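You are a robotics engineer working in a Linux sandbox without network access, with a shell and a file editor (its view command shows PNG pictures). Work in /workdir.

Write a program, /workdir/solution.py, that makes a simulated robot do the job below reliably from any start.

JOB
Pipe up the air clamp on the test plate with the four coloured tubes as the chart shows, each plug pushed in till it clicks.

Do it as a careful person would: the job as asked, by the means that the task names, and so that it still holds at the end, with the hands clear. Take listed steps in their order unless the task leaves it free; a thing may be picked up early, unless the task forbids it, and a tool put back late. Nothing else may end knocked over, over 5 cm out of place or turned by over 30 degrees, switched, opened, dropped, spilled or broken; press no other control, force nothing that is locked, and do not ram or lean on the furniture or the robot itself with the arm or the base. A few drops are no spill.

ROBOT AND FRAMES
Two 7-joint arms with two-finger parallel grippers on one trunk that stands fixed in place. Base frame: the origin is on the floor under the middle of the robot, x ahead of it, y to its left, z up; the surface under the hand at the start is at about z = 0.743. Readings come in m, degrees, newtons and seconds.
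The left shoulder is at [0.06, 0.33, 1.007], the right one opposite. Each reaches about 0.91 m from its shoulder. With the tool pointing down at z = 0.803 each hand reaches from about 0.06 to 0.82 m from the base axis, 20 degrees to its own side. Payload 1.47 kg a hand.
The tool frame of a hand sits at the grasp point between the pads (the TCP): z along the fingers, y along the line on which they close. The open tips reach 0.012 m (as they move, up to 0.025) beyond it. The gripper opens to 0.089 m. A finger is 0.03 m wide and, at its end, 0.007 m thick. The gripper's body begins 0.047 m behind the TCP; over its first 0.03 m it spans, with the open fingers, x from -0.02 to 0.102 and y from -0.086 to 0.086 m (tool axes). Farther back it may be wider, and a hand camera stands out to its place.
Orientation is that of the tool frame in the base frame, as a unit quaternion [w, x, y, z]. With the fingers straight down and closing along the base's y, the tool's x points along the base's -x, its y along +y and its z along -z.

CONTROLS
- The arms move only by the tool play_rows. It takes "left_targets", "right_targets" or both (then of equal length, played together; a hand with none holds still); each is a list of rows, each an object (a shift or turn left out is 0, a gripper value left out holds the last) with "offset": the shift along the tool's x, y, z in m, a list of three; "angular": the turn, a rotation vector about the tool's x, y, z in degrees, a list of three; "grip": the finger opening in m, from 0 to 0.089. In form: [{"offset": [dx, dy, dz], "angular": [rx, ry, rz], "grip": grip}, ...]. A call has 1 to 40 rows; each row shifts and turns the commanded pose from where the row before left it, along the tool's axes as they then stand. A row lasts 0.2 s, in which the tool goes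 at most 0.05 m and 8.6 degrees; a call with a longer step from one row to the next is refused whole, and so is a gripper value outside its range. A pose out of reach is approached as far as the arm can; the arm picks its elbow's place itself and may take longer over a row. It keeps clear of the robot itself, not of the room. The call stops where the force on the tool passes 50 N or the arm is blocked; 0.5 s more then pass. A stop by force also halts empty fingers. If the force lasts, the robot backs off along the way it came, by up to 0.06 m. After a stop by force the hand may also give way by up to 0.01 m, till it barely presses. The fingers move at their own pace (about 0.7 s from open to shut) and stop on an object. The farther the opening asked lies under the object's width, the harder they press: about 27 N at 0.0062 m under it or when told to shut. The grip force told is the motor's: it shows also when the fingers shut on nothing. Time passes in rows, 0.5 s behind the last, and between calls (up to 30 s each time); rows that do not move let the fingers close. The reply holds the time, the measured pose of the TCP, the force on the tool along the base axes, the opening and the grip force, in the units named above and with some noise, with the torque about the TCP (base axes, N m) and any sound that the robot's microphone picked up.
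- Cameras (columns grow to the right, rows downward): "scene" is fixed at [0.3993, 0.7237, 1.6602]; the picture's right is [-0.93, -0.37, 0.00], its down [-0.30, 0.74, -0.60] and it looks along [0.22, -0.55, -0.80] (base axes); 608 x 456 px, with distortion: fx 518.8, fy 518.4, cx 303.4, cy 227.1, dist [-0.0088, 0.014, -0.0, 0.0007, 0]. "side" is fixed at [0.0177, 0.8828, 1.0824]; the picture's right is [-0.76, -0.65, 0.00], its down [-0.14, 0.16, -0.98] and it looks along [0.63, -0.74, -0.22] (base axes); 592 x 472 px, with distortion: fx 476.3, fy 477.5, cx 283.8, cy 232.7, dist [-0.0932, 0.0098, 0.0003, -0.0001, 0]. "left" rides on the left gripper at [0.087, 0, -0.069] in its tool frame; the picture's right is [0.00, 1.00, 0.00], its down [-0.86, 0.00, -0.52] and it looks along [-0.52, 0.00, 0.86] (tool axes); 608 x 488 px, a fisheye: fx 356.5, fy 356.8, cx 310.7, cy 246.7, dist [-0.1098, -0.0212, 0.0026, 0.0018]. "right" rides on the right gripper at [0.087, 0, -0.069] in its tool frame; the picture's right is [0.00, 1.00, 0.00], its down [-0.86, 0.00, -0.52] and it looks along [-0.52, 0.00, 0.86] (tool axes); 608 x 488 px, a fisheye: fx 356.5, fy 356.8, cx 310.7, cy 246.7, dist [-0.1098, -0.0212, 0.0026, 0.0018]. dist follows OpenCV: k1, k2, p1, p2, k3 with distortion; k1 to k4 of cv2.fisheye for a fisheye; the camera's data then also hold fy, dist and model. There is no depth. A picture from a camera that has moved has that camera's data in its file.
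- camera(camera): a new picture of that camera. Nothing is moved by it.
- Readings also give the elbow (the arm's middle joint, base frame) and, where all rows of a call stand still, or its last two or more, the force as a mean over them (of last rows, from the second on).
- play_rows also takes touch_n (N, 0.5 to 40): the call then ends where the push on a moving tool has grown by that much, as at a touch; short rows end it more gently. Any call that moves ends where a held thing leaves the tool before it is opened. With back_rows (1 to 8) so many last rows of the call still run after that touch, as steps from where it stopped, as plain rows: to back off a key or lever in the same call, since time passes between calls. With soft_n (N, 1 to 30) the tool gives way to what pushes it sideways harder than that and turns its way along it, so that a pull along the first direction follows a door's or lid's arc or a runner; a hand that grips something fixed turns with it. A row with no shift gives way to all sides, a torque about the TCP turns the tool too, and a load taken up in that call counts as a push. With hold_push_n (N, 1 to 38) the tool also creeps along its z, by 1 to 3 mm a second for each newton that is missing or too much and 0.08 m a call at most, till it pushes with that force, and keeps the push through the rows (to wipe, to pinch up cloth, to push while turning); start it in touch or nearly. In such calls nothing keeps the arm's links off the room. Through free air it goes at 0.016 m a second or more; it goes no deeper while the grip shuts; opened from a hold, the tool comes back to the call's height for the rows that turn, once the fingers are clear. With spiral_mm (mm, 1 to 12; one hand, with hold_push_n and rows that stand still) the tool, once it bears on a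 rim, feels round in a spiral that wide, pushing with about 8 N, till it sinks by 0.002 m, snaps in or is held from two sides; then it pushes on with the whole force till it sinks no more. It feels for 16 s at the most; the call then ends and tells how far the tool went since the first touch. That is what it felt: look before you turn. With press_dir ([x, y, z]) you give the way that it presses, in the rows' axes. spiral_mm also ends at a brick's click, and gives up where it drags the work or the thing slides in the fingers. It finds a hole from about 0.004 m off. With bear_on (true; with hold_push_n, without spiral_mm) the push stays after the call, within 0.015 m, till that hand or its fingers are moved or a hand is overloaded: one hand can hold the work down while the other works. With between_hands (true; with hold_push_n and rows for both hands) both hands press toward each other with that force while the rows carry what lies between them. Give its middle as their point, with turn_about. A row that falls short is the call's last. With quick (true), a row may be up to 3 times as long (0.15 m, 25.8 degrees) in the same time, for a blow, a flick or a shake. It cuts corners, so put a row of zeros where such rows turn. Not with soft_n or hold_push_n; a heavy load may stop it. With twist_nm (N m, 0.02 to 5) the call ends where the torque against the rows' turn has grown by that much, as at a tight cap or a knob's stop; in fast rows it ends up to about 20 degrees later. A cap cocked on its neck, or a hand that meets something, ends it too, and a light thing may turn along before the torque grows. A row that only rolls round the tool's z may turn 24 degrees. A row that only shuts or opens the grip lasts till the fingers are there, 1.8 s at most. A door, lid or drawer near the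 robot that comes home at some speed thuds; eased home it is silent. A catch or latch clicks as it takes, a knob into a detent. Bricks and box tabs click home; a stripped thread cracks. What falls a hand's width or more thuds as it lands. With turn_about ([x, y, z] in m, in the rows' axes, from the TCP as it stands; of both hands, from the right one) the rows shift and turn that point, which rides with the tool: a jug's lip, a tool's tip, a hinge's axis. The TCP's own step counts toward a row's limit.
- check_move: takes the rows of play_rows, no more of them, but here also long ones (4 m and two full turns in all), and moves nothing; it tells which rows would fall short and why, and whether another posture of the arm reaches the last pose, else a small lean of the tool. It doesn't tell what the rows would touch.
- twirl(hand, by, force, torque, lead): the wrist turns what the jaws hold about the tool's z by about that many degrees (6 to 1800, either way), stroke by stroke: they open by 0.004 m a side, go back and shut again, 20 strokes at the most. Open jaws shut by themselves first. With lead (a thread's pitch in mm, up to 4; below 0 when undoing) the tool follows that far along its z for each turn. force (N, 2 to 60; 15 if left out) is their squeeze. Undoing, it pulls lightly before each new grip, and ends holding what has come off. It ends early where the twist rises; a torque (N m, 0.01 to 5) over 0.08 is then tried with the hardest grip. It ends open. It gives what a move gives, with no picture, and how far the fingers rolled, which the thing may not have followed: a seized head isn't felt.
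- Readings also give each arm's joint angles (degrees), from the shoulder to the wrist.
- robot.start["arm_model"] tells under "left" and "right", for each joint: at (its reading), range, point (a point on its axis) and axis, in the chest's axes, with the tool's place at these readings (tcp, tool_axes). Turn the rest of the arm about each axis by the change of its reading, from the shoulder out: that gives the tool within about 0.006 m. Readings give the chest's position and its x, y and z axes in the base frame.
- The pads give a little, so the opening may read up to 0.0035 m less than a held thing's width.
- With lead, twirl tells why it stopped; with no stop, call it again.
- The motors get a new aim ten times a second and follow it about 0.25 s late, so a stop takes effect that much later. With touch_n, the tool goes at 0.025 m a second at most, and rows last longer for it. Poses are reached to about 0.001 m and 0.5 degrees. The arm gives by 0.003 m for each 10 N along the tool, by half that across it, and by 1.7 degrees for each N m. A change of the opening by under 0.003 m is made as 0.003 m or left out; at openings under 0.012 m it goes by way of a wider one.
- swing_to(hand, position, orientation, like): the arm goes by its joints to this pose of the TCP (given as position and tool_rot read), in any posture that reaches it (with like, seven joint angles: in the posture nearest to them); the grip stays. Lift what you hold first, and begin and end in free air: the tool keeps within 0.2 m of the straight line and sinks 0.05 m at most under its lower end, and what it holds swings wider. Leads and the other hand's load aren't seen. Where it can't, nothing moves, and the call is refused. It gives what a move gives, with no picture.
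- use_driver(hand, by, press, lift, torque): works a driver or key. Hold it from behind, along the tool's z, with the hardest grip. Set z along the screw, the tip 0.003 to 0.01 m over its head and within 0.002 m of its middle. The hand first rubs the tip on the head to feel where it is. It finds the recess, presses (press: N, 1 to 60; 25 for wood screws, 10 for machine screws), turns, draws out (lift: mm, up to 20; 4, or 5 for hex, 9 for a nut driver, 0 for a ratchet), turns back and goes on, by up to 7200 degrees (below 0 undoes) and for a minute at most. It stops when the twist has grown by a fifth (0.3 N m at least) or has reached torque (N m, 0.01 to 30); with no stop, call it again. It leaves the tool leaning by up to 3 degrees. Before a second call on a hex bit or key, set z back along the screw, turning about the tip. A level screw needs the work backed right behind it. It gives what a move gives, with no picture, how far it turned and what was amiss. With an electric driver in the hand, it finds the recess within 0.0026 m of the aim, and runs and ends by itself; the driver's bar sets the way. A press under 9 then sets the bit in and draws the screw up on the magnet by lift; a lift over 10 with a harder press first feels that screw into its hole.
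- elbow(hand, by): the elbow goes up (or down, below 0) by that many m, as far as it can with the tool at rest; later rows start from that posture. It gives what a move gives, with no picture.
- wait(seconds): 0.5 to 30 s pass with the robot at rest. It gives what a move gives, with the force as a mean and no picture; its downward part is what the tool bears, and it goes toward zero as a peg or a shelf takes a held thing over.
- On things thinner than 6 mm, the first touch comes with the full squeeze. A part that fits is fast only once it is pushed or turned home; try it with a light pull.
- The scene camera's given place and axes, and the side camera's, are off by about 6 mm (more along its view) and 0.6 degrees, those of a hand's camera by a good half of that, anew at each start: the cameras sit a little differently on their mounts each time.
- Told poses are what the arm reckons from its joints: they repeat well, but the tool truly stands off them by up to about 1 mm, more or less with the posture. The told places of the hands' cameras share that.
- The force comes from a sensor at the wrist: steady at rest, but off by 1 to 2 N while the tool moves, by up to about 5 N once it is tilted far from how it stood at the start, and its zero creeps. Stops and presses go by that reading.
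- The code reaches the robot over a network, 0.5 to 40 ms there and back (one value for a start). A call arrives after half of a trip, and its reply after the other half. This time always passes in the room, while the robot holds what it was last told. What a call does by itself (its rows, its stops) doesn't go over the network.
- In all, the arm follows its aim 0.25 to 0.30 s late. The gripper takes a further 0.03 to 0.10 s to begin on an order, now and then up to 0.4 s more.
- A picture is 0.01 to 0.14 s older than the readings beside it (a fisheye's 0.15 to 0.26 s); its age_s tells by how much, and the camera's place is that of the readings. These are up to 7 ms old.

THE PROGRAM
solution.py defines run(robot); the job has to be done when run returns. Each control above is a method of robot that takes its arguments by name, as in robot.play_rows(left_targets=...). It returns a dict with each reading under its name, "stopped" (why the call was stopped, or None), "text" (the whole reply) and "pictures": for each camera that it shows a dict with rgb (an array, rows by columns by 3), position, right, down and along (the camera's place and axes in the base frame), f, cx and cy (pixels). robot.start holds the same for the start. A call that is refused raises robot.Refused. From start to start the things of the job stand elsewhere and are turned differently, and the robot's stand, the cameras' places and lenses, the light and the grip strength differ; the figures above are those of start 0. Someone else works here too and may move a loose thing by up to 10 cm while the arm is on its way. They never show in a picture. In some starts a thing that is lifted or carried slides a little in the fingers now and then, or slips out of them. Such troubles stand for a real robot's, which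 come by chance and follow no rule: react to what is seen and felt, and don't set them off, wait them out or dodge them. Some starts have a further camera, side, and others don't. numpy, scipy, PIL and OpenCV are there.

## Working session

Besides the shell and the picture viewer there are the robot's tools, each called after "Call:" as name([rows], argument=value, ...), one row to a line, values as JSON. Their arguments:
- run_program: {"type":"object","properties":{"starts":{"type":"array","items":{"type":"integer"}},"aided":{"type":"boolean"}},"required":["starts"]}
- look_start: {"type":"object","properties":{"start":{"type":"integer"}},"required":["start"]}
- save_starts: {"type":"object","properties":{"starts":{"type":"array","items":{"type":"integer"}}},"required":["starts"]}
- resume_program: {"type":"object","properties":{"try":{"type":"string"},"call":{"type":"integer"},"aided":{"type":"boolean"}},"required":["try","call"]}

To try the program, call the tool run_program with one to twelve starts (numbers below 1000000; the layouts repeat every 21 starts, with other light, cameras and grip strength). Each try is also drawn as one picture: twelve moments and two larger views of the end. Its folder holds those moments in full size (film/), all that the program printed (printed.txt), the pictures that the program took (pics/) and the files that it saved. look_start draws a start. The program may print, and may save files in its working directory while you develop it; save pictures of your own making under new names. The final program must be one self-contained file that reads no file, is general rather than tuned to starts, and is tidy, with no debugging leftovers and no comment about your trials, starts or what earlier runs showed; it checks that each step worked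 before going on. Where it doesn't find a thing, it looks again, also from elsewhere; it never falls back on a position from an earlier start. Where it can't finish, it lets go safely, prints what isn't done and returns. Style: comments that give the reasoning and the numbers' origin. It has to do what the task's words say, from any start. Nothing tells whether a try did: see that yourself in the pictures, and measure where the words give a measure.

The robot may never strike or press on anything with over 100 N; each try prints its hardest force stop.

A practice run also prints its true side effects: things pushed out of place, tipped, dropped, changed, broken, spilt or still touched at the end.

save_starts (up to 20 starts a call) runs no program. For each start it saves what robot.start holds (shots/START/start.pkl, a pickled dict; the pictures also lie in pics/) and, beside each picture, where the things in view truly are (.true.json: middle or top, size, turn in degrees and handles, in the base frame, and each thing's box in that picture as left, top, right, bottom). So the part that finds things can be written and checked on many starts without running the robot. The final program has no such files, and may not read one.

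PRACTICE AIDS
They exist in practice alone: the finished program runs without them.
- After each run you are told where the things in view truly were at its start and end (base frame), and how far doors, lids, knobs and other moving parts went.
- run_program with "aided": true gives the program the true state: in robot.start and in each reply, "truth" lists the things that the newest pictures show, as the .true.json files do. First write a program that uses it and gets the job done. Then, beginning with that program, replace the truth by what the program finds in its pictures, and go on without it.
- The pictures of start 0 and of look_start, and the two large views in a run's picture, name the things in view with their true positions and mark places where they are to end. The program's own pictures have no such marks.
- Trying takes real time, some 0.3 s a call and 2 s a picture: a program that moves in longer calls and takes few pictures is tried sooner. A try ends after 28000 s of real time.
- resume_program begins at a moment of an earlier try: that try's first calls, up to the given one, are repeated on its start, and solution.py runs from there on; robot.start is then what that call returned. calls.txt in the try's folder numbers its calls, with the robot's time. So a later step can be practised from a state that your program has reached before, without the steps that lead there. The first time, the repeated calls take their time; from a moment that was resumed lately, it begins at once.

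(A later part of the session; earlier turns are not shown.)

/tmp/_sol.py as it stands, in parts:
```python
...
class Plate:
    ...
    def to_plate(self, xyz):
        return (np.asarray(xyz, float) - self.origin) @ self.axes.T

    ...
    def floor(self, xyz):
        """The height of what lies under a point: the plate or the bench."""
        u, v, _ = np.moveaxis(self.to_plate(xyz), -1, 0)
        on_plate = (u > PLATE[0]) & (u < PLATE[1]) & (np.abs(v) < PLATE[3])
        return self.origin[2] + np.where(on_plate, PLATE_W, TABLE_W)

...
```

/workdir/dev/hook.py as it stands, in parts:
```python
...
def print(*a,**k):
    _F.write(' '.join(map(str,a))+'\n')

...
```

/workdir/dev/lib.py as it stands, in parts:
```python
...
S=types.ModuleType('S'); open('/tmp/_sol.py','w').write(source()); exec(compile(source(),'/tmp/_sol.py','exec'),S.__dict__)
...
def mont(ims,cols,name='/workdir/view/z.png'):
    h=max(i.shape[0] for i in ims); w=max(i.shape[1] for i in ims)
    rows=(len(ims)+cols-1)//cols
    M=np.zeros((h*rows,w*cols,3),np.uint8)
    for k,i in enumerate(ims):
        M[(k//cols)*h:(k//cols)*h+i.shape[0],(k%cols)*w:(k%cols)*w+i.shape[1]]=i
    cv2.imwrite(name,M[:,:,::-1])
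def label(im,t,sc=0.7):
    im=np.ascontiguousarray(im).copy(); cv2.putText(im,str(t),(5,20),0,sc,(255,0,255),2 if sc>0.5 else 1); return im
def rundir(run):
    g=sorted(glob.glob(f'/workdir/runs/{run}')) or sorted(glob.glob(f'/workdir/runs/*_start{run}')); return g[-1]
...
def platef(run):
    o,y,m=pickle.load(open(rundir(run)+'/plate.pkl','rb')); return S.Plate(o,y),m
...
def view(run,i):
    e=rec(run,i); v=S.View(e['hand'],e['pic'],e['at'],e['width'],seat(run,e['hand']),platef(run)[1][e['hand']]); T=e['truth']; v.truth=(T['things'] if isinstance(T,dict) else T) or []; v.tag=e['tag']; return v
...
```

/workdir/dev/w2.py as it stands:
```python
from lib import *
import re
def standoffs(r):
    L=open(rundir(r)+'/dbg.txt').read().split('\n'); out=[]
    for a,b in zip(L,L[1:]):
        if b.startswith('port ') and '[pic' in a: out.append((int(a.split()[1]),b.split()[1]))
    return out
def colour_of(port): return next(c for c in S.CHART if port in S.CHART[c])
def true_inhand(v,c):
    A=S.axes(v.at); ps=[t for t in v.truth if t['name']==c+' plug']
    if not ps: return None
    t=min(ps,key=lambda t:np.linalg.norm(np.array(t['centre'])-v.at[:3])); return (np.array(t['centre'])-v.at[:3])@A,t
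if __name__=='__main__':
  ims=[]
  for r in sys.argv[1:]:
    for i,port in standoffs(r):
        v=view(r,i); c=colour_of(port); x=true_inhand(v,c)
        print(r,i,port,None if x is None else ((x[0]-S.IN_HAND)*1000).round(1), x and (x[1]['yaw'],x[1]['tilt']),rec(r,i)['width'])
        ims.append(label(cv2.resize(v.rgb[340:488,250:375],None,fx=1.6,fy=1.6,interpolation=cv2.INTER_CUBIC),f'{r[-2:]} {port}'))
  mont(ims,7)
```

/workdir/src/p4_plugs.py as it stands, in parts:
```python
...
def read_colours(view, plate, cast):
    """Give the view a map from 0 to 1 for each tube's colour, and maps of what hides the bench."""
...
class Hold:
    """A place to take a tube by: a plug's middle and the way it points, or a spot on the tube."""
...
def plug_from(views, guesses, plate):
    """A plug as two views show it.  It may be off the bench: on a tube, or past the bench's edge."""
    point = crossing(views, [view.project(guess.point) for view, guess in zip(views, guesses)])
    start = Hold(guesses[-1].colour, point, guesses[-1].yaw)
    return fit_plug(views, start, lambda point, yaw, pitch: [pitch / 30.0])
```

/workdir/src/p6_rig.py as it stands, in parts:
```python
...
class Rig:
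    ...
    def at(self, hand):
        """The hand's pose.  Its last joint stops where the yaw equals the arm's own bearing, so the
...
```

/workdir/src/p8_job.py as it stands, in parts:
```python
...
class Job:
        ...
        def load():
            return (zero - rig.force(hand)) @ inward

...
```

Call:
run_program(starts=[58,59,57,51,43,47], aided=true)

```text
start 58: the program ran to its end; ended at 900 s after 533 calls; force stops 0; side effects: none; picture: runs/018_start58/film.png
truly, at the start (base frame, m): yellow air tube middle [0.517, -0.146, 0.75]; yellow plug middle [0.43, -0.015, 0.746], turned 28.0 degrees; yellow plug middle [0.587, -0.287, 0.753], turned -113.0 degrees; blue air tube middle [0.601, 0.123, 0.75]; blue plug middle [0.537, 0.272, 0.752], turned 20.0 degrees; blue plug middle [0.643, -0.034, 0.752], turned -161.0 degrees; red air tube middle [0.55, -0.201, 0.75]; red plug middle [0.515, 0.027, 0.752], turned 17.0 degrees; red plug middle [0.54, -0.432, 0.752], turned 21.0 degrees; green air tube middle [0.693, 0.212, 0.75]; green plug middle [0.66, 0.365, 0.752], turned 10.0 degrees; green plug middle [0.7, 0.055, 0.752], turned -175.0 degrees
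truly, at the end (base frame, m): yellow air tube middle [0.618, 0.28, 0.788]; yellow plug middle [0.701, 0.225, 0.79], turned -93.0 degrees; yellow plug middle [0.701, 0.339, 0.79], turned -87.0 degrees; blue air tube middle [0.617, 0.113, 0.788]; blue plug middle [0.702, 0.05, 0.79], turned -100.0 degrees; blue plug middle [0.701, 0.175, 0.79], turned -63.0 degrees; red air tube middle [0.609, -0.16, 0.773]; red plug middle [0.701, -0.319, 0.79], turned 81.0 degrees; red plug middle [0.702, -0.001, 0.79], turned 99.0 degrees; green air tube middle [0.621, -0.108, 0.799]; green plug middle [0.702, -0.05, 0.79], turned -90.0 degrees; green plug middle [0.702, -0.161, 0.79], turned -89.0 degrees; piping chart middle [0.962, 0.05, 0.873], turned -92.0 degrees
0.739]
  that failed: the fingers came down on something beside the green tube at [0.687 0.274 0.751]
pressing NOSE again
  that failed: the green tube caught on something or slipped
  that failed: another tube is too near the green tube at [0.628 0.199 0.749]
  that failed: the green tube caught on something or slipped
  that failed: another tube is too near the green tube at [0.593 0.293 0.749]
  that failed: the green tube at [0.654 0.147 0.751] cannot be taken as it lies
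  that failed: the fingers came down on something beside the green tube at [0.621 0.246 0.749]
  that failed: the fingers came down on something beside the green plug at [ 0.483 -0.204  0.748]
  that failed: the fingers came down on something beside the green plug at [ 0.483 -0.204  0.748]
  that failed: the fingers came down on something beside the green tube at [ 0.491 -0.173  0.743]
  that failed: the fingers came down on something beside the green plug at [ 0.481 -0.204  0.747]
done: all eight plugs clicked in

start 59: the program ran to its end; ended at 1220 s after 779 calls; force stops 0; side effects: none; picture: runs/018_start59/film.png
truly, at the start (base frame, m): yellow air tube middle [0.628, -0.204, 0.752]; yellow plug middle [0.653, -0.049, 0.759], turned -165.0 degrees; yellow plug middle [0.626, -0.361, 0.752], turned -6.0 degrees; blue air tube middle [0.618, 0.148, 0.75]; blue plug middle [0.645, 0.308, 0.752], turned -13.0 degrees; blue plug middle [0.575, -0.009, 0.752], turned 168.0 degrees; red air tube middle [0.683, -0.202, 0.75]; red plug middle [0.639, 0.025, 0.753], turned 21.0 degrees; red plug middle [0.698, -0.434, 0.752], turned -175.0 degrees; green air tube middle [0.657, 0.288, 0.756]; green plug middle [0.539, 0.391, 0.752], turned 51.0 degrees; green plug middle [0.792, 0.207, 0.752], turned -123.0 degrees; piping chart middle [0.93, 0.043, 0.873], turned -93.0 degrees
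truly, at the end (base frame, m): yellow air tube middle [0.622, 0.237, 0.777]; yellow plug middle [0.702, 0.175, 0.79], turned 94.0 degrees; yellow plug middle [0.702, 0.29, 0.79], turned 91.0 degrees; blue air tube middle [0.624, 0.068, 0.775]; blue plug middle [0.702, 0.125, 0.79], turned -100.0 degrees; blue plug middle [0.702, 0.0, 0.79], turned -115.0 degrees; red air tube middle [0.535, -0.154, 0.757]; red plug middle [0.498, -0.356, 0.747], turned 2.0 degrees; red plug middle [0.702, -0.05, 0.79], turned 148.0 degrees; green air tube middle [0.618, -0.156, 0.789]; green plug middle [0.701, -0.1, 0.79], turned 87.0 degrees; green plug middle [0.701, -0.211, 0.79], turned 93.0 degrees
at failed: the fingers came down on something beside the red tube at [ 0.498 -0.316  0.742]
  that failed: the fingers came down on something beside the red tube at [ 0.498 -0.337  0.742]
  that failed: the fingers came down on something beside the red tube at [ 0.494 -0.274  0.742]
  that failed: the fingers came down on something beside the red plug at [ 0.497 -0.375  0.746]
  that failed: the fingers came down on something beside the red tube at [ 0.494 -0.275  0.742]
  that failed: the fingers came down on something beside the red tube at [ 0.498 -0.317  0.742]
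  that failed: the fingers came down on something beside the red tube at [ 0.498 -0.352  0.742]
  that failed: the fingers came down on something beside the red plug at [ 0.497 -0.374  0.746]
  that failed: the fingers came down on something beside the red tube at [ 0.497 -0.291  0.742]
  that failed: the fingers came down on something beside the red tube at [ 0.49  -0.267  0.742]
not done: no plug has clicked into ['NOSE']

start 57: the program ran to its end; ended at 918 s after 508 calls; force stops 0; side effects: none; picture: runs/018_start57/film.png
truly, at the start (base frame, m): yellow air tube middle [0.519, -0.38, 0.75]; yellow plug middle [0.488, -0.226, 0.752], turned 8.0 degrees; yellow plug middle [0.527, -0.537, 0.752], turned -174.0 degrees; blue air tube middle [0.544, -0.009, 0.75]; blue plug middle [0.525, 0.152, 0.752], turned 3.0 degrees; blue plug middle [0.539, -0.171, 0.752], turned -179.0 degrees; red air tube middle [0.642, -0.389, 0.75]; red plug middle [0.634, -0.156, 0.752], turned -3.0 degrees; red plug middle [0.649, -0.622, 0.752], turned -178.0 degrees; green air tube middle [0.593, 0.128, 0.75]; green plug middle [0.594, 0.285, 0.752], turned -4.0 degrees; green plug middle [0.57, -0.027, 0.752], turned 175.0 degrees
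truly, at the end (base frame, m): yellow air tube middle [0.569, 0.131, 0.783]; yellow plug middle [0.652, 0.075, 0.79], turned -87.0 degrees; yellow plug middle [0.652, 0.19, 0.79], turned 87.0 degrees; blue air tube middle [0.567, -0.036, 0.785]; blue plug middle [0.652, -0.1, 0.79], turned 90.0 degrees; blue plug middle [0.651, 0.025, 0.79], turned -90.0 degrees; red air tube middle [0.563, -0.306, 0.771]; red plug middle [0.652, -0.15, 0.79], turned -55.0 degrees; red plug middle [0.652, -0.468, 0.79], turned -101.0 degrees; green air tube middle [0.574, -0.261, 0.773]; green plug middle [0.652, -0.2, 0.79], turned -84.0 degrees; green plug middle [0.652, -0.311, 0.79], turned 136.0 degrees; piping chart middle [0.916, -0.069, 0.873], turned -92.0 degrees
  that failed: the green tube at [0.606 0.139 0.751] cannot be taken as it lies
  that failed: another tube is too near the green plug at [ 0.57  -0.027  0.752]
pressing NOSE again
  that failed: another tube is too near the yellow tube at [ 0.542 -0.424  0.749]
  that failed: the green tube caught on something or slipped
pressing A again
done: all eight plugs clicked in

start 51: the program ran to its end; ended at 763 s after 427 calls; force stops 0; side effects: none; picture: runs/018_start51/film.png
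truly, at the start (base frame, m): yellow air tube middle [0.67, -0.353, 0.75]; yellow plug middle [0.661, -0.196, 0.752], turned 0.0 degrees; yellow plug middle [0.655, -0.51, 0.752], turned 178.0 degrees; blue air tube middle [0.599, -0.044, 0.75]; blue plug middle [0.595, 0.118, 0.752], turned -2.0 degrees; blue plug middle [0.579, -0.205, 0.752], turned 176.0 degrees; red air tube middle [0.651, -0.349, 0.75]; red plug middle [0.639, -0.117, 0.752], turned 2.0 degrees; red plug middle [0.64, -0.581, 0.752], turned 176.0 degrees; green air tube middle [0.611, 0.154, 0.75]; green plug middle [0.574, 0.307, 0.752], turned 10.0 degrees; green plug middle [0.625, -0.003, 0.752], turned -172.0 degrees
truly, at the end (base frame, m): yellow air tube middle [0.621, 0.134, 0.778]; yellow plug middle [0.702, 0.075, 0.79], turned 91.0 degrees; yellow plug middle [0.702, 0.19, 0.79], turned 89.0 degrees; blue air tube middle [0.62, -0.042, 0.777]; blue plug middle [0.702, 0.025, 0.789], turned -6.0 degrees; blue plug middle [0.702, -0.1, 0.79], turned -90.0 degrees; red air tube middle [0.61, -0.31, 0.774]; red plug middle [0.702, -0.469, 0.79], turned 89.0 degrees; red plug middle [0.702, -0.151, 0.79], turned 91.0 degrees; green air tube middle [0.62, -0.263, 0.789]; green plug middle [0.702, -0.2, 0.79], turned -90.0 degrees; green plug middle [0.702, -0.311, 0.79], turned 90.0 degrees
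inserted P False
inserted P False
  that failed: the blue plug did not click into P
  that failed: another tube is too near the green plug at [0.579 0.016 0.752]
  that failed: another tube is too near the green tube at [0.607 0.161 0.748]
pressing OUT again
done: all eight plugs clicked in

start 43: the program ran to its end; ended at 558 s after 340 calls; force stops 0; side effects: none; picture: runs/018_start43/film.png
truly, at the start (base frame, m): yellow air tube middle [0.504, -0.222, 0.75]; yellow plug middle [0.499, -0.065, 0.752], turned -1.0 degrees; yellow plug middle [0.487, -0.379, 0.752], turned 177.0 degrees; blue air tube middle [0.582, 0.233, 0.753]; blue plug middle [0.51, 0.378, 0.752], turned 24.0 degrees; blue plug middle [0.626, 0.078, 0.752], turned -161.0 degrees; red air tube middle [0.615, -0.213, 0.75]; red plug middle [0.564, 0.014, 0.752], turned 12.0 degrees; red plug middle [0.643, -0.443, 0.752], turned -175.0 degrees; green air tube middle [0.568, 0.234, 0.75]; green plug middle [0.619, 0.384, 0.752], turned -27.0 degrees; green plug middle [0.521, 0.083, 0.752], turned 171.0 degrees
truly, at the end (base frame, m): yellow air tube middle [0.569, 0.281, 0.784]; yellow plug middle [0.652, 0.225, 0.79], turned -83.0 degrees; yellow plug middle [0.652, 0.34, 0.79], turned 81.0 degrees; blue air tube middle [0.567, 0.111, 0.785]; blue plug middle [0.652, 0.175, 0.79], turned -89.0 degrees; blue plug middle [0.652, 0.05, 0.79], turned -89.0 degrees; red air tube middle [0.563, -0.16, 0.774]; red plug middle [0.652, 0.0, 0.79], turned -75.0 degrees; red plug middle [0.652, -0.319, 0.79], turned -92.0 degrees; green air tube middle [0.569, -0.106, 0.781]; green plug middle [0.652, -0.161, 0.789], turned 58.0 degrees; green plug middle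 [0.652, -0.05, 0.79], turned -119.0 degrees; piping chart middle [0.926, 0.09, 0.873], turned -92.0 degrees
done: all eight plugs clicked in

start 47: the program ran to its end; ended at 786 s after 444 calls; force stops 0; side effects: none; picture: runs/018_start47/film.png
truly, at the start (base frame, m): yellow air tube middle [0.59, -0.149, 0.75]; yellow plug middle [0.592, 0.008, 0.752], turned -4.0 degrees; yellow plug middle [0.565, -0.304, 0.752], turned 174.0 degrees; blue air tube middle [0.745, 0.313, 0.75]; blue plug middle [0.882, 0.394, 0.747], turned 121.0 degrees; blue plug middle [0.638, 0.194, 0.752], turned -42.0 degrees; red air tube middle [0.616, -0.123, 0.75]; red plug middle [0.611, 0.109, 0.752], turned 0.0 degrees; red plug middle [0.597, -0.354, 0.752], turned 173.0 degrees; green air tube middle [0.654, 0.373, 0.751]; green plug middle [0.699, 0.523, 0.753], turned 167.0 degrees; green plug middle [0.633, 0.217, 0.752], turned -11.0 degrees
truly, at the end (base frame, m): yellow air tube middle [0.625, 0.332, 0.777]; yellow plug middle [0.702, 0.275, 0.79], turned 88.0 degrees; yellow plug middle [0.702, 0.39, 0.79], turned 88.0 degrees; blue air tube middle [0.619, 0.166, 0.781]; blue plug middle [0.702, 0.1, 0.79], turned 95.0 degrees; blue plug middle [0.702, 0.225, 0.79], turned -91.0 degrees; red air tube middle [0.613, -0.11, 0.775]; red plug middle [0.702, 0.05, 0.79], turned -86.0 degrees; red plug middle [0.702, -0.269, 0.79], turned 110.0 degrees; green air tube middle [0.619, -0.055, 0.785]; green plug middle [0.702, 0.0, 0.79], turned 92.0 degrees; green plug middle [0.702, -0.111, 0.79], turned 89.0 degrees; piping chart middle [0.953, 0.129, 0.873], turned -90.0 degrees
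  that failed: the blue tube at [0.655 0.214 0.75 ] cannot be taken as it lies
  that failed: the plug left the fingers or the hand was blocked during the push
  that failed: another tube is too near the yellow tube at [ 0.578 -0.228  0.748]
  that failed: the fingers came down on something beside the yellow plug at [ 0.484 -0.155  0.746]
  that failed: the fingers came down on something beside the yellow plug at [ 0.484 -0.155  0.746]
  that failed: another tube is too near the yellow plug at [0.555 0.145 0.752]
done: all eight plugs clicked in
```

```bash
cd /workdir; cat > dev/steps.sh <<'E'
#!/bin/bash
# steps.sh RUN [maxlines]
awk '/\[pic /{p=$2} /heard: (pop|thud)|passed|blocked|left the|slip|out of reach/&&/^   t/{sub(/J\[[^]]*\]/,""); print "      !" substr($0,4,200)} !/^   /&&!/^port |^hold |^plate| True/{gsub(/ hand:| that failed:|the fingers |at |a better place/,""); gsub(/  +/," "); print p, substr($0,1,90)}' /workdir/runs/$1/dbg.txt | head -${2:-60}
E
for s in 58 59; do echo == $s; dev/steps.sh 018_start$s 44; done; for r in runs/018_*; do grep '^port' $r/dbg.txt | python3 -c "
import sys,re
o=[]
for l in sys.stdin:
    b=re.findall(r'\[([^]]*)\]',l); m=re.search(r'\] (-?[0-9.]+) ([0-9.]+) \[',l); s=[float(x) for x in b[-2].split()]
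    o.append('%s %.1f/%.0f'%(l.split()[1],s[2],float(m[1]))+('' if float(m[2])>0.75 else ' q'+m[2]))
print('$r'[-2:],'; '.join(o))"; done
```

```text
== 58
11 left blue plug [0.538 0.27 0.753] to P
16 left blue plug [0.383 0.079 0.747] to OUT
18  came down on something beside the blue plug [0.379 0.077 0.739]
20 left blue plug [0.382 0.073 0.747] to OUT
25 left green tube [0.687 0.274 0.751] to 
25  came down on something beside the green tube [0.687 0.274 0.751]
27 left green tube [0.697 0.124 0.751] to 
29 left yellow plug [ 0.431 -0.015 0.747] to G
34 left yellow plug [0.396 0.231 0.747] to M
39 right red plug [ 0.542 -0.428 0.753] to A
44 right red tube [ 0.398 -0.039 0.751] to 
48 right red plug [ 0.469 -0.334 0.747] to NOSE
53 pressing NOSE again
56 left green tube [0.622 0.142 0.751] to 
58  the green tube caught on something or slipped
60 left green tube [0.631 0.202 0.751] to 
62  another tube is too near the green tube [0.628 0.199 0.749]
64 left green tube [0.624 0.264 0.751] to 
66  the green tube caught on something or slipped
68 left green tube [0.607 0.297 0.751] to 
70  another tube is too near the green tube [0.593 0.293 0.749]
72 left green tube [0.654 0.145 0.751] to 
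73  the green tube [0.654 0.147 0.751] cannot be taken as it lies
75 left green tube [0.624 0.253 0.751] to 
77  came down on something beside the green tube [0.621 0.246 0.749]
79 left green tube [0.595 0.204 0.751] to 
83 right green plug [0.482 0.101 0.747] to B
88 right green plug [ 0.485 -0.201 0.747] to REAR
90  came down on something beside the green plug [ 0.483 -0.204 0.748]
92 right green plug [ 0.484 -0.201 0.747] to REAR
94  came down on something beside the green plug [ 0.483 -0.204 0.748]
96 left green tube [ 0.496 -0.165 0.751] to 
98  came down on something beside the green tube [ 0.491 -0.173 0.743]
100 left green tube [ 0.503 -0.13 0.751] to 
104 right green plug [ 0.482 -0.201 0.747] to REAR
106  came down on something beside the green plug [ 0.481 -0.204 0.747]
108 left green tube [ 0.505 -0.135 0.751] to 
112 right green plug [ 0.496 -0.209 0.747] to REAR
117 done: all eight plugs clicked in
== 59
11 right blue plug [ 0.574 -0.007 0.752] to P
16 left blue plug [0.381 0.051 0.746] to OUT
21 right yellow tube [ 0.615 -0.206 0.75 ] to 
25 right red tube [ 0.681 -0.154 0.75 ] to 
27 right green plug [0.47 0.198 0.746] to B
32 right green plug [ 0.389 -0.103 0.746] to REAR
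37 left yellow plug [0.492 0.054 0.746] to G
39  came down on something beside the yellow plug [0.492 0.055 0.746]
41 left yellow plug [0.492 0.054 0.746] to G
43  came down on something beside the yellow plug [0.492 0.055 0.746]
45 right red tube [ 0.644 -0.29 0.75 ] to 
47 right yellow tube [ 0.504 -0.107 0.75 ] to 
51 left yellow plug [0.53 0.157 0.752] to G
56 left yellow plug [0.394 0.194 0.746] to M
61 right red tube [ 0.627 -0.212 0.75 ] to 
63  another tube is too near the red tube [ 0.63 -0.209 0.748]
65 right red tube [ 0.623 -0.176 0.75 ] to 
67  the red tube caught on something or slipped
69 right red plug [ 0.631 -0.429 0.752] to A
74 right red tube [ 0.395 -0.081 0.75 ] to 
78 right red plug [ 0.496 -0.374 0.746] to NOSE
80  came down on something beside the red plug [ 0.497 -0.374 0.746]
82 right red plug [ 0.497 -0.374 0.746] to NOSE
84  came down on something beside the red plug [ 0.497 -0.374 0.746]
86 right red plug [ 0.497 -0.375 0.746] to NOSE
88  came down on something beside the red plug [ 0.497 -0.375 0.746]
90 right red tube [ 0.501 -0.312 0.75 ] to 
92  came down on something beside the red tube [ 0.498 -0.322 0.742]
94 right red tube [ 0.495 -0.278 0.75 ] to 
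96  came down on something beside the red tube [ 0.493 -0.276 0.742]
98 right red plug [ 0.496 -0.375 0.746] to NOSE
100  came down on something beside the red plug [ 0.497 -0.374 0.746]
102 right red tube [ 0.501 -0.315 0.75 ] to 
104  came down on something beside the red tube [ 0.498 -0.313 0.742]
106 right red tube [ 0.498 -0.344 0.75 ] to 
108  came down on something beside the red tube [ 0.498 -0.341 0.742]
110 right red tube [ 0.495 -0.27 0.75 ] to 
112  came down on something beside the red tube [ 0.498 -0.295 0.742]
114 right red plug [ 0.497 -0.374 0.746] to NOSE
116  came down on something beside the red plug [ 0.497 -0.374 0.746]
118 right red tube [ 0.498 -0.309 0.75 ] to 
120  came down on something beside the red tube [ 0.498 -0.316 0.742]
122 right red tube [ 0.495 -0.273 0.75 ] to 
124  came down on something beside the red tube [ 0.498 -0.294 0.742]
43 A -0.1/-1; NOSE 0.3/-4; OUT -0.0/-2; P -0.0/-2; G -0.3/-2; M -0.6/-4; B 0.1/-3; REAR 0.2/-0
47 B 0.0/-2; REAR -0.1/-1; P -0.0/-2; OUT 1.3/-12; OUT -0.1/-1; NOSE -0.0/-1; A -0.2/0; M -0.3/-2; G -0.5/-3
51 A 0.2/-0; NOSE 0.2/-2; OUT -0.1/-1; P 1.0/-12; P 4.3/-15 q0.61; P 0.2/-1; G -0.3/-0; M -0.0/-2; B 0.1/-4; REAR -0.2/-3
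57 OUT 0.1/-3; P 0.1/-4; A -0.3/-0; NOSE -0.1/-0; B 0.2/-3; REAR 0.6/-5; G 0.0/-1; M 0.1/-2
58 P -0.2/0; OUT -0.1/-1; G -0.2/-2; M -0.5/-1; A -0.3/-1; NOSE 0.4/-3; B -0.0/4; REAR -0.0/-6
59 P -0.2/-1; OUT 0.4/-7; B 0.3/-6; REAR 0.0/-2; G -0.7/-1; M -0.6/-3; A -0.1/-1
```

```bash
cd /workdir/dev; cat show.py; cat > sh2.py <<'E'
from lib import *
# sh2.py cols scale run:idx run:idx ...
ims=[]
for a in sys.argv[3:]:
    r,i=a.split(':'); v=view(r,int(i)); ims.append(label(cv2.resize(v.rgb[::-1,::-1],None,fx=float(sys.argv[2]),fy=float(sys.argv[2]),interpolation=cv2.INTER_AREA),a[-6:],0.5))
mont(ims,int(sys.argv[1]))
E
python3 sh2.py 4 0.62 59:20 59:25 59:27 59:37 59:61 59:63 59:67 59:69 59:74 59:76 59:78 59:80
```

```text
from lib import *
run=sys.argv[1]; idx=eval(sys.argv[2]); cols=int(sys.argv[3]) if len(sys.argv)>3 else 4; sc=float(sys.argv[4]) if len(sys.argv)>4 else 0.75
mont([label(cv2.resize(rec(run,i)['pic']['rgb'],None,fx=sc,fy=sc,interpolation=cv2.INTER_AREA if sc<1 else cv2.INTER_CUBIC),f"{i} {rec(run,i)['tag']}") for i in idx if i<nrec(run)],cols)
```

View /workdir/view/z.png

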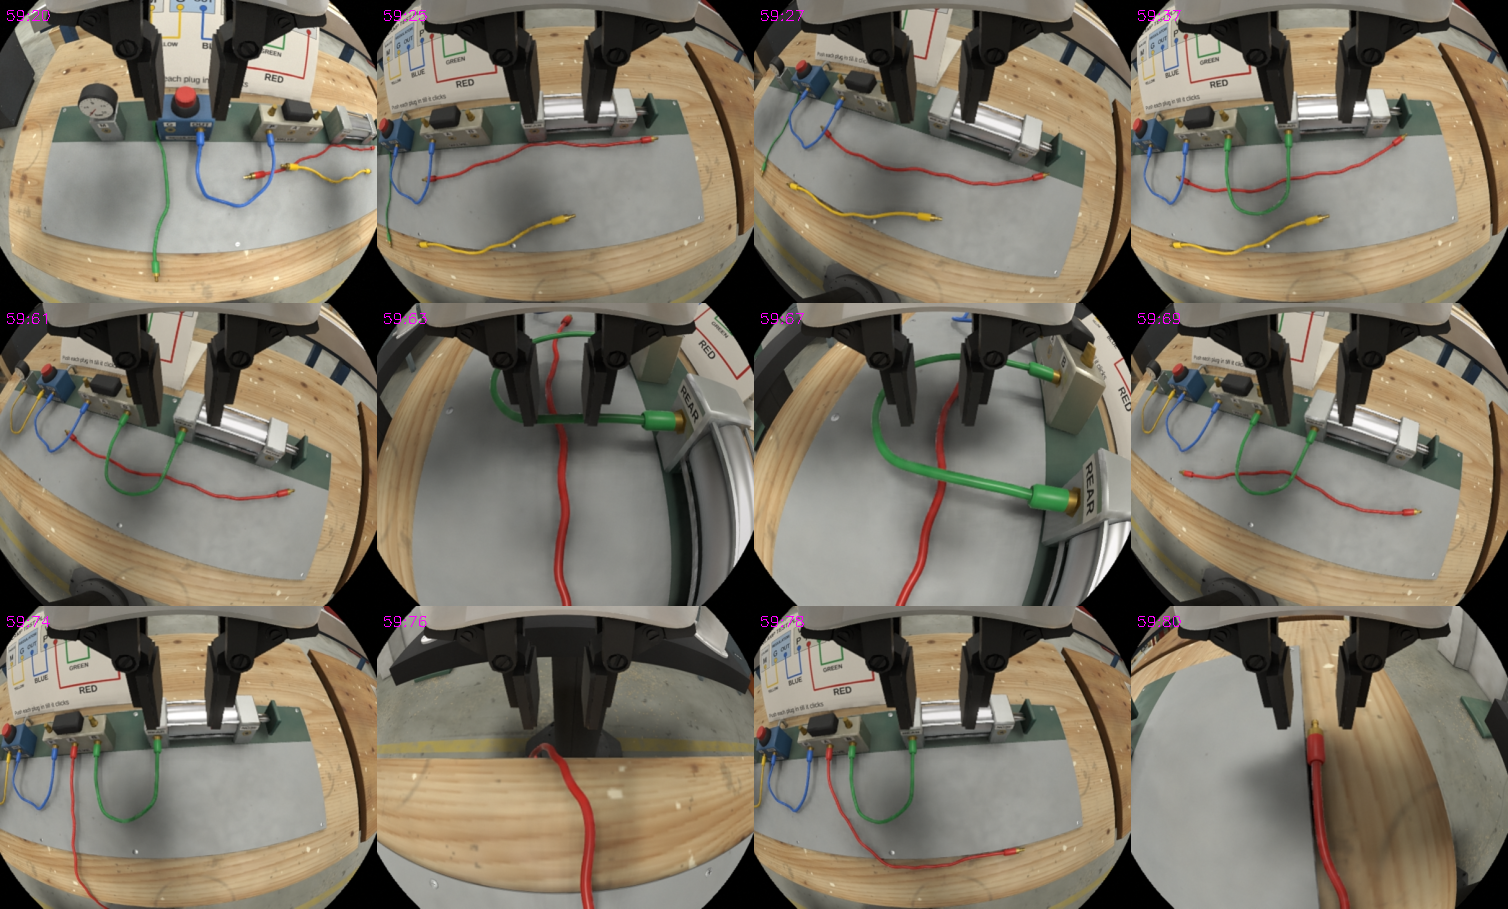

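```bash
cd /workdir/dev; python3 sh2.py 4 0.62 58:10 58:18 58:24 58:26 58:28 58:55 58:58 58:63 58:78 58:82 58:88 58:90; cd ..; grep -A12 "pic 25 " runs/018_start58/dbg.txt | sed 's/J\[[^]]*\]//g' | cut -c1-170;  grep -A12 "pic 58 " runs/018_start58/dbg.txt | sed 's/J\[[^]]*\]//g' | cut -c1-170 | tail -6;  grep -A8 "pic 18 " runs/018_start58/dbg.txt | sed 's/J\[[^]]*\]//g' | cut -c1-170
```

```text
   [pic 25 right  t=151.6]
left hand: green tube at [0.687 0.274 0.751] to a better place
   t158.0 play l [0.6922, 0.2741, 0.9114, 89.9, -0.2, -25.1] w0.0260 F[-0.6, -0.7, -0.6]  r [0.4005, -0.531, 1.0798, 299.5, -8.3, -0.3] w0.0255 F[0.2, 0.3, -0.2]   
   t159.2 play l [0.6921, 0.2741, 0.9114, 89.8, -0.2, -25.1] w0.0000 F[-0.7, -0.8, -0.6]   
   t160.9 play l [0.6932, 0.2746, 0.7921, 89.8, -0.2, -25.1] w0.0000 F[-0.6, -0.6, -0.2]   
   t161.7 play l [0.6921, 0.2734, 0.7836, 89.8, 0.3, -25.1] w0.0000 F[-0.9, -0.7, -0.4]   
   t162.5 play l [0.6916, 0.2744, 0.7836, 90.3, 0.3, -24.9] w0.0000 F[-0.9, -0.9, -0.5]   
   t163.2 play l [0.6927, 0.2749, 0.7848, 89.8, -0.2, -25.1] w0.0000 F[-0.9, -0.3, -0.8]   
   t165.5 play l [0.6927, 0.2741, 0.7759, 89.8, -0.3, -25.2] w0.0000 F[-0.8, -0.7, 0.1]  stopped in row 8 (left hand): the force on the tool changed by as much as was as 
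  that failed: the fingers came down on something beside the green tube at [0.687 0.274 0.751]
   t166.7 play l [0.6929, 0.2741, 0.7783, 89.8, -0.3, -25.2] w0.0265 F[-1.8, -0.2, 3.1]   
   t168.0 play l [0.6843, 0.2733, 0.8352, 89.8, -0.3, -24.7] w0.0260 F[-0.8, -0.3, -0.6]   
   t172.2 play l [0.6106, 0.2007, 1.0408, -0.1, -7.6, -0.1] w0.0260 F[0.2, 0.2, 0.2]  r [0.6105, -0.2005, 1.0407, 359.7, -7.9, 0.2] w0.0255 F[0.2, 0.2, -0.2]   
   t497.3 play l [0.6215, 0.1401, 0.771, 67.3, -0.2, -0.0] w0.0055 F[-0.7, -0.5, 0.1]   
   t498.5 play l [0.6209, 0.141, 0.8111, 67.3, -0.1, -0.1] w0.0055 F[-0.1, -0.4, -0.5]   
   t502.6 play l [0.622, 0.1402, 0.8889, 67.3, -0.1, -0.2] w0.0055 F[1.0, -1.0, -3.5]  stopped in row 3 (left hand): the force on the tool changed by as much as was as 
   t503.7 play l [0.6203, 0.14, 0.8121, 67.3, 0.3, -0.1] w0.0055 F[-0.5, -0.4, 0.7]   
  that failed: the green tube caught on something or slipped
   t504.7 play l [0.6198, 0.1411, 0.8114, 67.5, 4.5, 0.1] w0.0055 F[-0.6, -0.7, -0.1]   
   [pic 18 left  t=80.6]
hold blue plug at [0.379 0.077 0.739] 180 -10 0.87
   t82.2 play l [0.3877, 0.0763, 0.7808, 179.9, -5.0, -0.2] w0.0255 F[-0.1, -0.4, -0.5]   
   t83.0 play l [0.3866, 0.0768, 0.7732, 179.9, -5.0, -0.0] w0.0255 F[0.1, 0.1, -0.4]   
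   t83.8 play l [0.3881, 0.0773, 0.772, 179.9, -5.0, -0.0] w0.0255 F[0.2, -0.1, -0.2]   
   t84.5 play l [0.3869, 0.0771, 0.7733, 180.5, -5.0, 0.0] w0.0255 F[-0.1, 0.2, -0.2]   
   t86.9 play l [0.3874, 0.0766, 0.7641, 180.0, -5.2, 0.0] w0.0255 F[-0.2, 0.0, -0.2]  stopped in row 9 (left hand): the force on the tool changed by as much as was as 
  that failed: the fingers came down on something beside the blue plug at [0.379 0.077 0.739]
   t87.6 play l [0.3874, 0.0765, 0.7641, 180.0, -5.2, 0.0] w0.0255 F[-0.2, -0.1, -0.2]   
```

View /workdir/view/z.png

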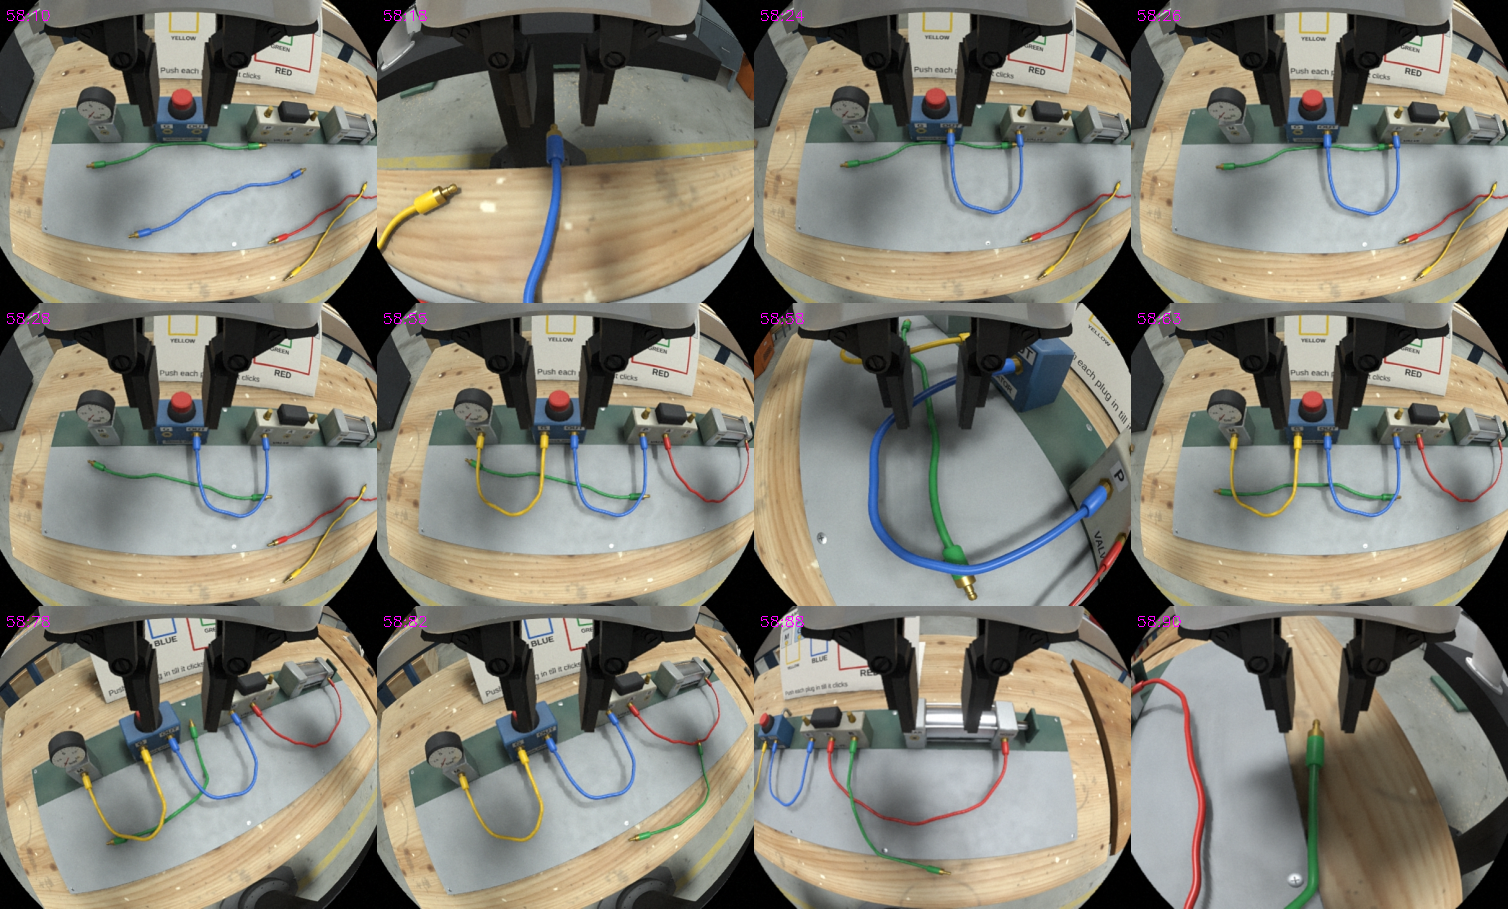

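```bash
cd /workdir; for s in 47 51 57; do echo == $s; dev/steps.sh 018_start$s 44; done; grep -B3 -A14 "^hold blue plug" runs/018_start51/dbg.txt | sed 's/J\[[^]]*\]//g' | cut -c1-150 | grep -v "^--" | sed -n '19,34p'
```

```text
== 47
11 left green plug [0.698 0.52 0.752] to B
16 right green plug [ 0.393 -0.008 0.746] to REAR
21 left blue tube [0.654 0.211 0.75 ] to 
22  the blue tube [0.655 0.214 0.75 ] cannot be taken as it lies
24 left blue tube [0.655 0.214 0.75 ] to 
26 left blue tube [0.631 0.243 0.75 ] to 
30 left blue plug [0.605 0.21 0.752] to P
35 left blue plug [0.381 0.136 0.746] to OUT
38  the plug left or the hand was blocked during the push
40 left blue plug [0.561 0.33 0.752] to OUT
45 right red plug [ 0.597 -0.354 0.752] to NOSE
50 right red tube [ 0.412 -0.177 0.75 ] to 
54 left red plug [0.418 0.06 0.746] to A
59 right yellow tube [ 0.579 -0.228 0.75 ] to 
61  another tube is too near the yellow tube [ 0.578 -0.228 0.748]
63 right yellow tube [ 0.568 -0.267 0.75 ] to 
67 left yellow plug [ 0.486 -0.154 0.746] to M
69  came down on something beside the yellow plug [ 0.484 -0.155 0.746]
71 left yellow plug [ 0.485 -0.155 0.746] to M
73  came down on something beside the yellow plug [ 0.484 -0.155 0.746]
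75 left yellow tube [ 0.538 -0.111 0.75 ] to 
79 left yellow plug [0.554 0.143 0.752] to G
81  another tube is too near the yellow plug [0.555 0.145 0.752]
83 left yellow plug [ 0.518 -0.162 0.752] to M
88 left yellow tube [0.457 0.372 0.75 ] to 
92 left yellow plug [0.418 0.301 0.746] to G
97 done: all eight plugs clicked in
== 51
11 right red plug [ 0.64 -0.58 0.752] to A
16 right red tube [ 0.391 -0.15 0.75 ] to 
20 right red plug [ 0.46 -0.481 0.746] to NOSE
25 left blue plug [0.596 0.117 0.752] to OUT
30 right blue plug [ 0.381 -0.033 0.746] to P
33 inserted P False
34 inserted P False
34  the blue plug did not click into P
36 right blue plug [ 0.426 -0.079 0.746] to P
41 right green plug [0.58 0.017 0.752] to B
43  another tube is too near the green plug [0.579 0.016 0.752]
45 right yellow tube [ 0.67 -0.279 0.75 ] to 
49 left yellow plug [0.526 0.048 0.752] to G
54 left yellow plug [0.391 0.092 0.746] to M
59 left green tube [0.607 0.155 0.75 ] to 
61  another tube is too near the green tube [0.607 0.161 0.748]
63 left green tube [0.599 0.213 0.75 ] to 
67 pressing OUT again
70 right green plug [0.469 0.014 0.746] to B
75 right green plug [ 0.454 -0.283 0.746] to REAR
80 done: all eight plugs clicked in
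== 57
11 left green tube [0.604 0.13 0.751] to 
12  the green tube [0.606 0.139 0.751] cannot be taken as it lies
14 right blue plug [ 0.538 -0.17 0.752] to OUT
19 left blue tube [ 0.411 -0.017 0.751] to 
23 right blue plug [ 0.397 -0.13 0.746] to P
28 right green plug [ 0.569 -0.027 0.752] to B
30  another tube is too near the green plug [ 0.57 -0.027 0.752]
32 right red tube [ 0.634 -0.259 0.751] to 
34 right red plug [ 0.553 -0.158 0.752] to A
39 right red tube [ 0.345 -0.173 0.751] to 
43 right red tube [ 0.453 -0.401 0.751] to 
47 right red tube [ 0.432 -0.401 0.751] to 
51 right red plug [0.418 0.191 0.746] to NOSE
56 pressing NOSE again
59 right yellow tube [ 0.54 -0.427 0.751] to 
61  another tube is too near the yellow tube [ 0.542 -0.424 0.749]
63 right green plug [ 0.591 -0.03 0.752] to B
65  the green tube caught on something or slipped
67 left green tube [0.583 0.097 0.751] to 
71 right green plug [0.518 0.055 0.752] to B
76 right green plug [ 0.343 -0.221 0.746] to REAR
81 pressing A again
84 right yellow tube [ 0.522 -0.5 0.751] to 
88 left yellow plug [0.51 0.074 0.752] to G
93 right yellow tube [0.423 0.07 0.751] to 
97 left yellow plug [0.407 0.22 0.746] to M
102 done: all eight plugs clicked in
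   [pic 31 right  t=230.1]
   t232.5 play r [0.3936, -0.0336, 0.8111, 191.1, 5.1, -0.0] w0.0260 F[0.2, 0.6, -0.6]   
   [pic 32 right  t=232.5]
hold blue plug at [ 0.383 -0.033  0.746] 189 0 0.89
   t234.0 play r [0.3952, -0.0311, 0.7859, 189.9, 4.6, -0.1] w0.0260 F[-0.1, 0.5, -0.4]   
   t234.8 play r [0.3941, -0.0313, 0.7786, 189.4, 4.6, -0.0] w0.0260 F[0.2, 0.6, -0.6]   
   t237.5 play r [0.3937, -0.0312, 0.7664, 189.4, 4.5, -0.0] w0.0260 F[0.1, 0.5, -0.1]  stopped in row 11 (right hand): the force on the tool changed 
   t238.4 play r [0.3938, -0.0312, 0.7665, 189.4, 4.5, -0.0] w0.0128 F[0.3, 0.5, -0.1]   
   t240.2 play r [0.4067, -0.0285, 0.8445, 189.4, 5.3, 0.3] w0.0128 F[0.0, 0.5, -0.9]   
   t247.1 play r [0.6472, -0.1008, 0.8096, 359.8, 5.2, 0.2] w0.0128 F[-0.2, 0.3, -0.9]   
   [pic 33 right  t=247.1]
port P [313.6978 400.6654] [-0.     -0.0001  0.    ] [ 0.9 -0.2  1. ] -11.7 0.87 [0.0004 0.     0.0001]
   t248.6 play r [0.6736, -0.0996, 0.8101, 359.8, 5.2, 0.2] w0.0128 F[-0.4, 0.4, -0.9]   
   t250.8 play r [0.675, -0.0995, 0.8085, 359.8, 4.0, -0.1] w0.0128 F[-12.8, -1.9, 2.3]   
   t252.9 play r [0.6728, -0.1002, 0.8112, 359.9, 4.8, 0.0] w0.0128 F[-0.3, 0.3, -0.9]   
   t266.9 play r [0.6942, -0.0998, 0.8084, 359.9, 2.5, -0.3] w0.0128 F[-1.1, 0.2, -0.5]  stopped in row 3 (right hand): it sank and bears again, or is
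```

```bash
cd /workdir/dev; python3 sh2.py 4 0.62 57:10 57:12 57:28 57:30 57:39 57:43 57:47 57:51 57:61 57:65 57:59 57:56; cat > x8.py <<'E'
from w2 import *
for r in sys.argv[1:]:
    pl,m=platef(r); casts=pickle.load(open(rundir(r)+'/casts.pkl','rb'))
    L=open(rundir(r)+'/dbg.txt').read().split('\n'); o=[]
    for a,b in zip(L,L[1:]):
        if b.startswith('hold') and ' plug ' in b:
            i=int(a.split()[1]); c=b.split()[1]; W=[view(r,i-1),view(r,i)]
            for v in W: S.read_colours(v,pl,casts[v.hand])
            t=true_inhand(W[1],c)
            if t is None: continue
            t=t[1]; P=np.array(t['centre']); g=S.Hold(c,P,W[1].at[3]); p=S.plug_from(W,[g,g],pl)
            nom=pl.floor(P)+S.PLUG_R
            o.append('%s u%.0f z%.1f/%.1f p%d/%.0f'%(c[0],pl.to_plate(P)[0]*1000,(P[2]-nom-0.790+pl.origin[2])*1000,(p.point[2]-nom)*1000,t['tilt']-90,p.pitch))
    print(r[-2:],'; '.join(o))
E
python3 x8.py 018_start58 018_start51 018_start47 018_start43 018_start57
```

```text
58 b u-174 z-0.5/0.6 p0/-3; b u-331 z-6.5/-8.0 p-9/-10; b u-331 z-6.5/-7.1 p-9/-10; y u-280 z-0.5/1.0 p0/-0; y u-319 z-0.5/-1.0 p-7/-6; r u-170 z0.5/-2.0 p0/0; r u-243 z0.5/-1.7 p0/2; g u-230 z1.5/-2.9 p-13/-14; g u-226 z1.5/0.9 p5/8; g u-226 z1.5/1.0 p5/6; g u-229 z0.5/-0.7 p1/2; g u-214 z6.5/5.6 p3/6
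51 r u-70 z-0.5/1.0 p0/-1; r u-250 z0.5/0.5 p0/-0; b u-115 z-0.5/-0.0 p0/-1; b u-331 z-5.5/-5.3 p-5/-4; b u-285 z0.5/0.8 p0/-1; y u-185 z0.5/0.2 p-7/-8; y u-319 z-1.5/-0.2 p-7/-7; g u-243 z0.5/-0.3 p-1/-1; g u-257 z0.5/1.0 p0/-2
47 g u-10 z0.5/0.9 p0/-2; g u-316 z-0.5/-0.9 p-5/-7; b u-102 z0.5/0.3 p0/-2; b u-330 z-5.5/-6.3 p-5/-4; b u-147 z0.5/0.8 p0/-1; r u-112 z-0.5/0.0 p0/-1; r u-291 z0.5/-0.7 p0/-0; y u-224 z1.5/1.2 p-3/-1; y u-224 z1.5/-0.0 p-3/1; y u-191 z0.5/-0.3 p0/-0; y u-300 z0.5/-1.2 p0/2
43 r u-96 z-0.5/-0.7 p0/-2; r u-237 z0.5/-0.3 p0/1; b u-150 z-0.5/-0.4 p0/-0; b u-278 z0.5/0.0 p0/-0; y u-161 z0.5/-1.0 p0/0; y u-319 z-1.5/-0.2 p-7/-7; g u-126 z0.5/-1.1 p0/-1; g u-319 z-1.5/-0.9 p-8/-12
57 b u-121 z-0.5/0.1 p0/-0; b u-263 z0.5/0.6 p0/-1; r u-108 z0.5/-0.2 p0/-2; r u-242 z0.5/-0.5 p0/1; g u-69 z0.5/-1.4 p0/1; g u-142 z0.5/0.5 p0/-2; g u-319 z-1.5/-0.7 p-10/-11; y u-150 z0.5/-0.9 p0/-2; y u-253 z0.5/0.5 p-1/-1
```

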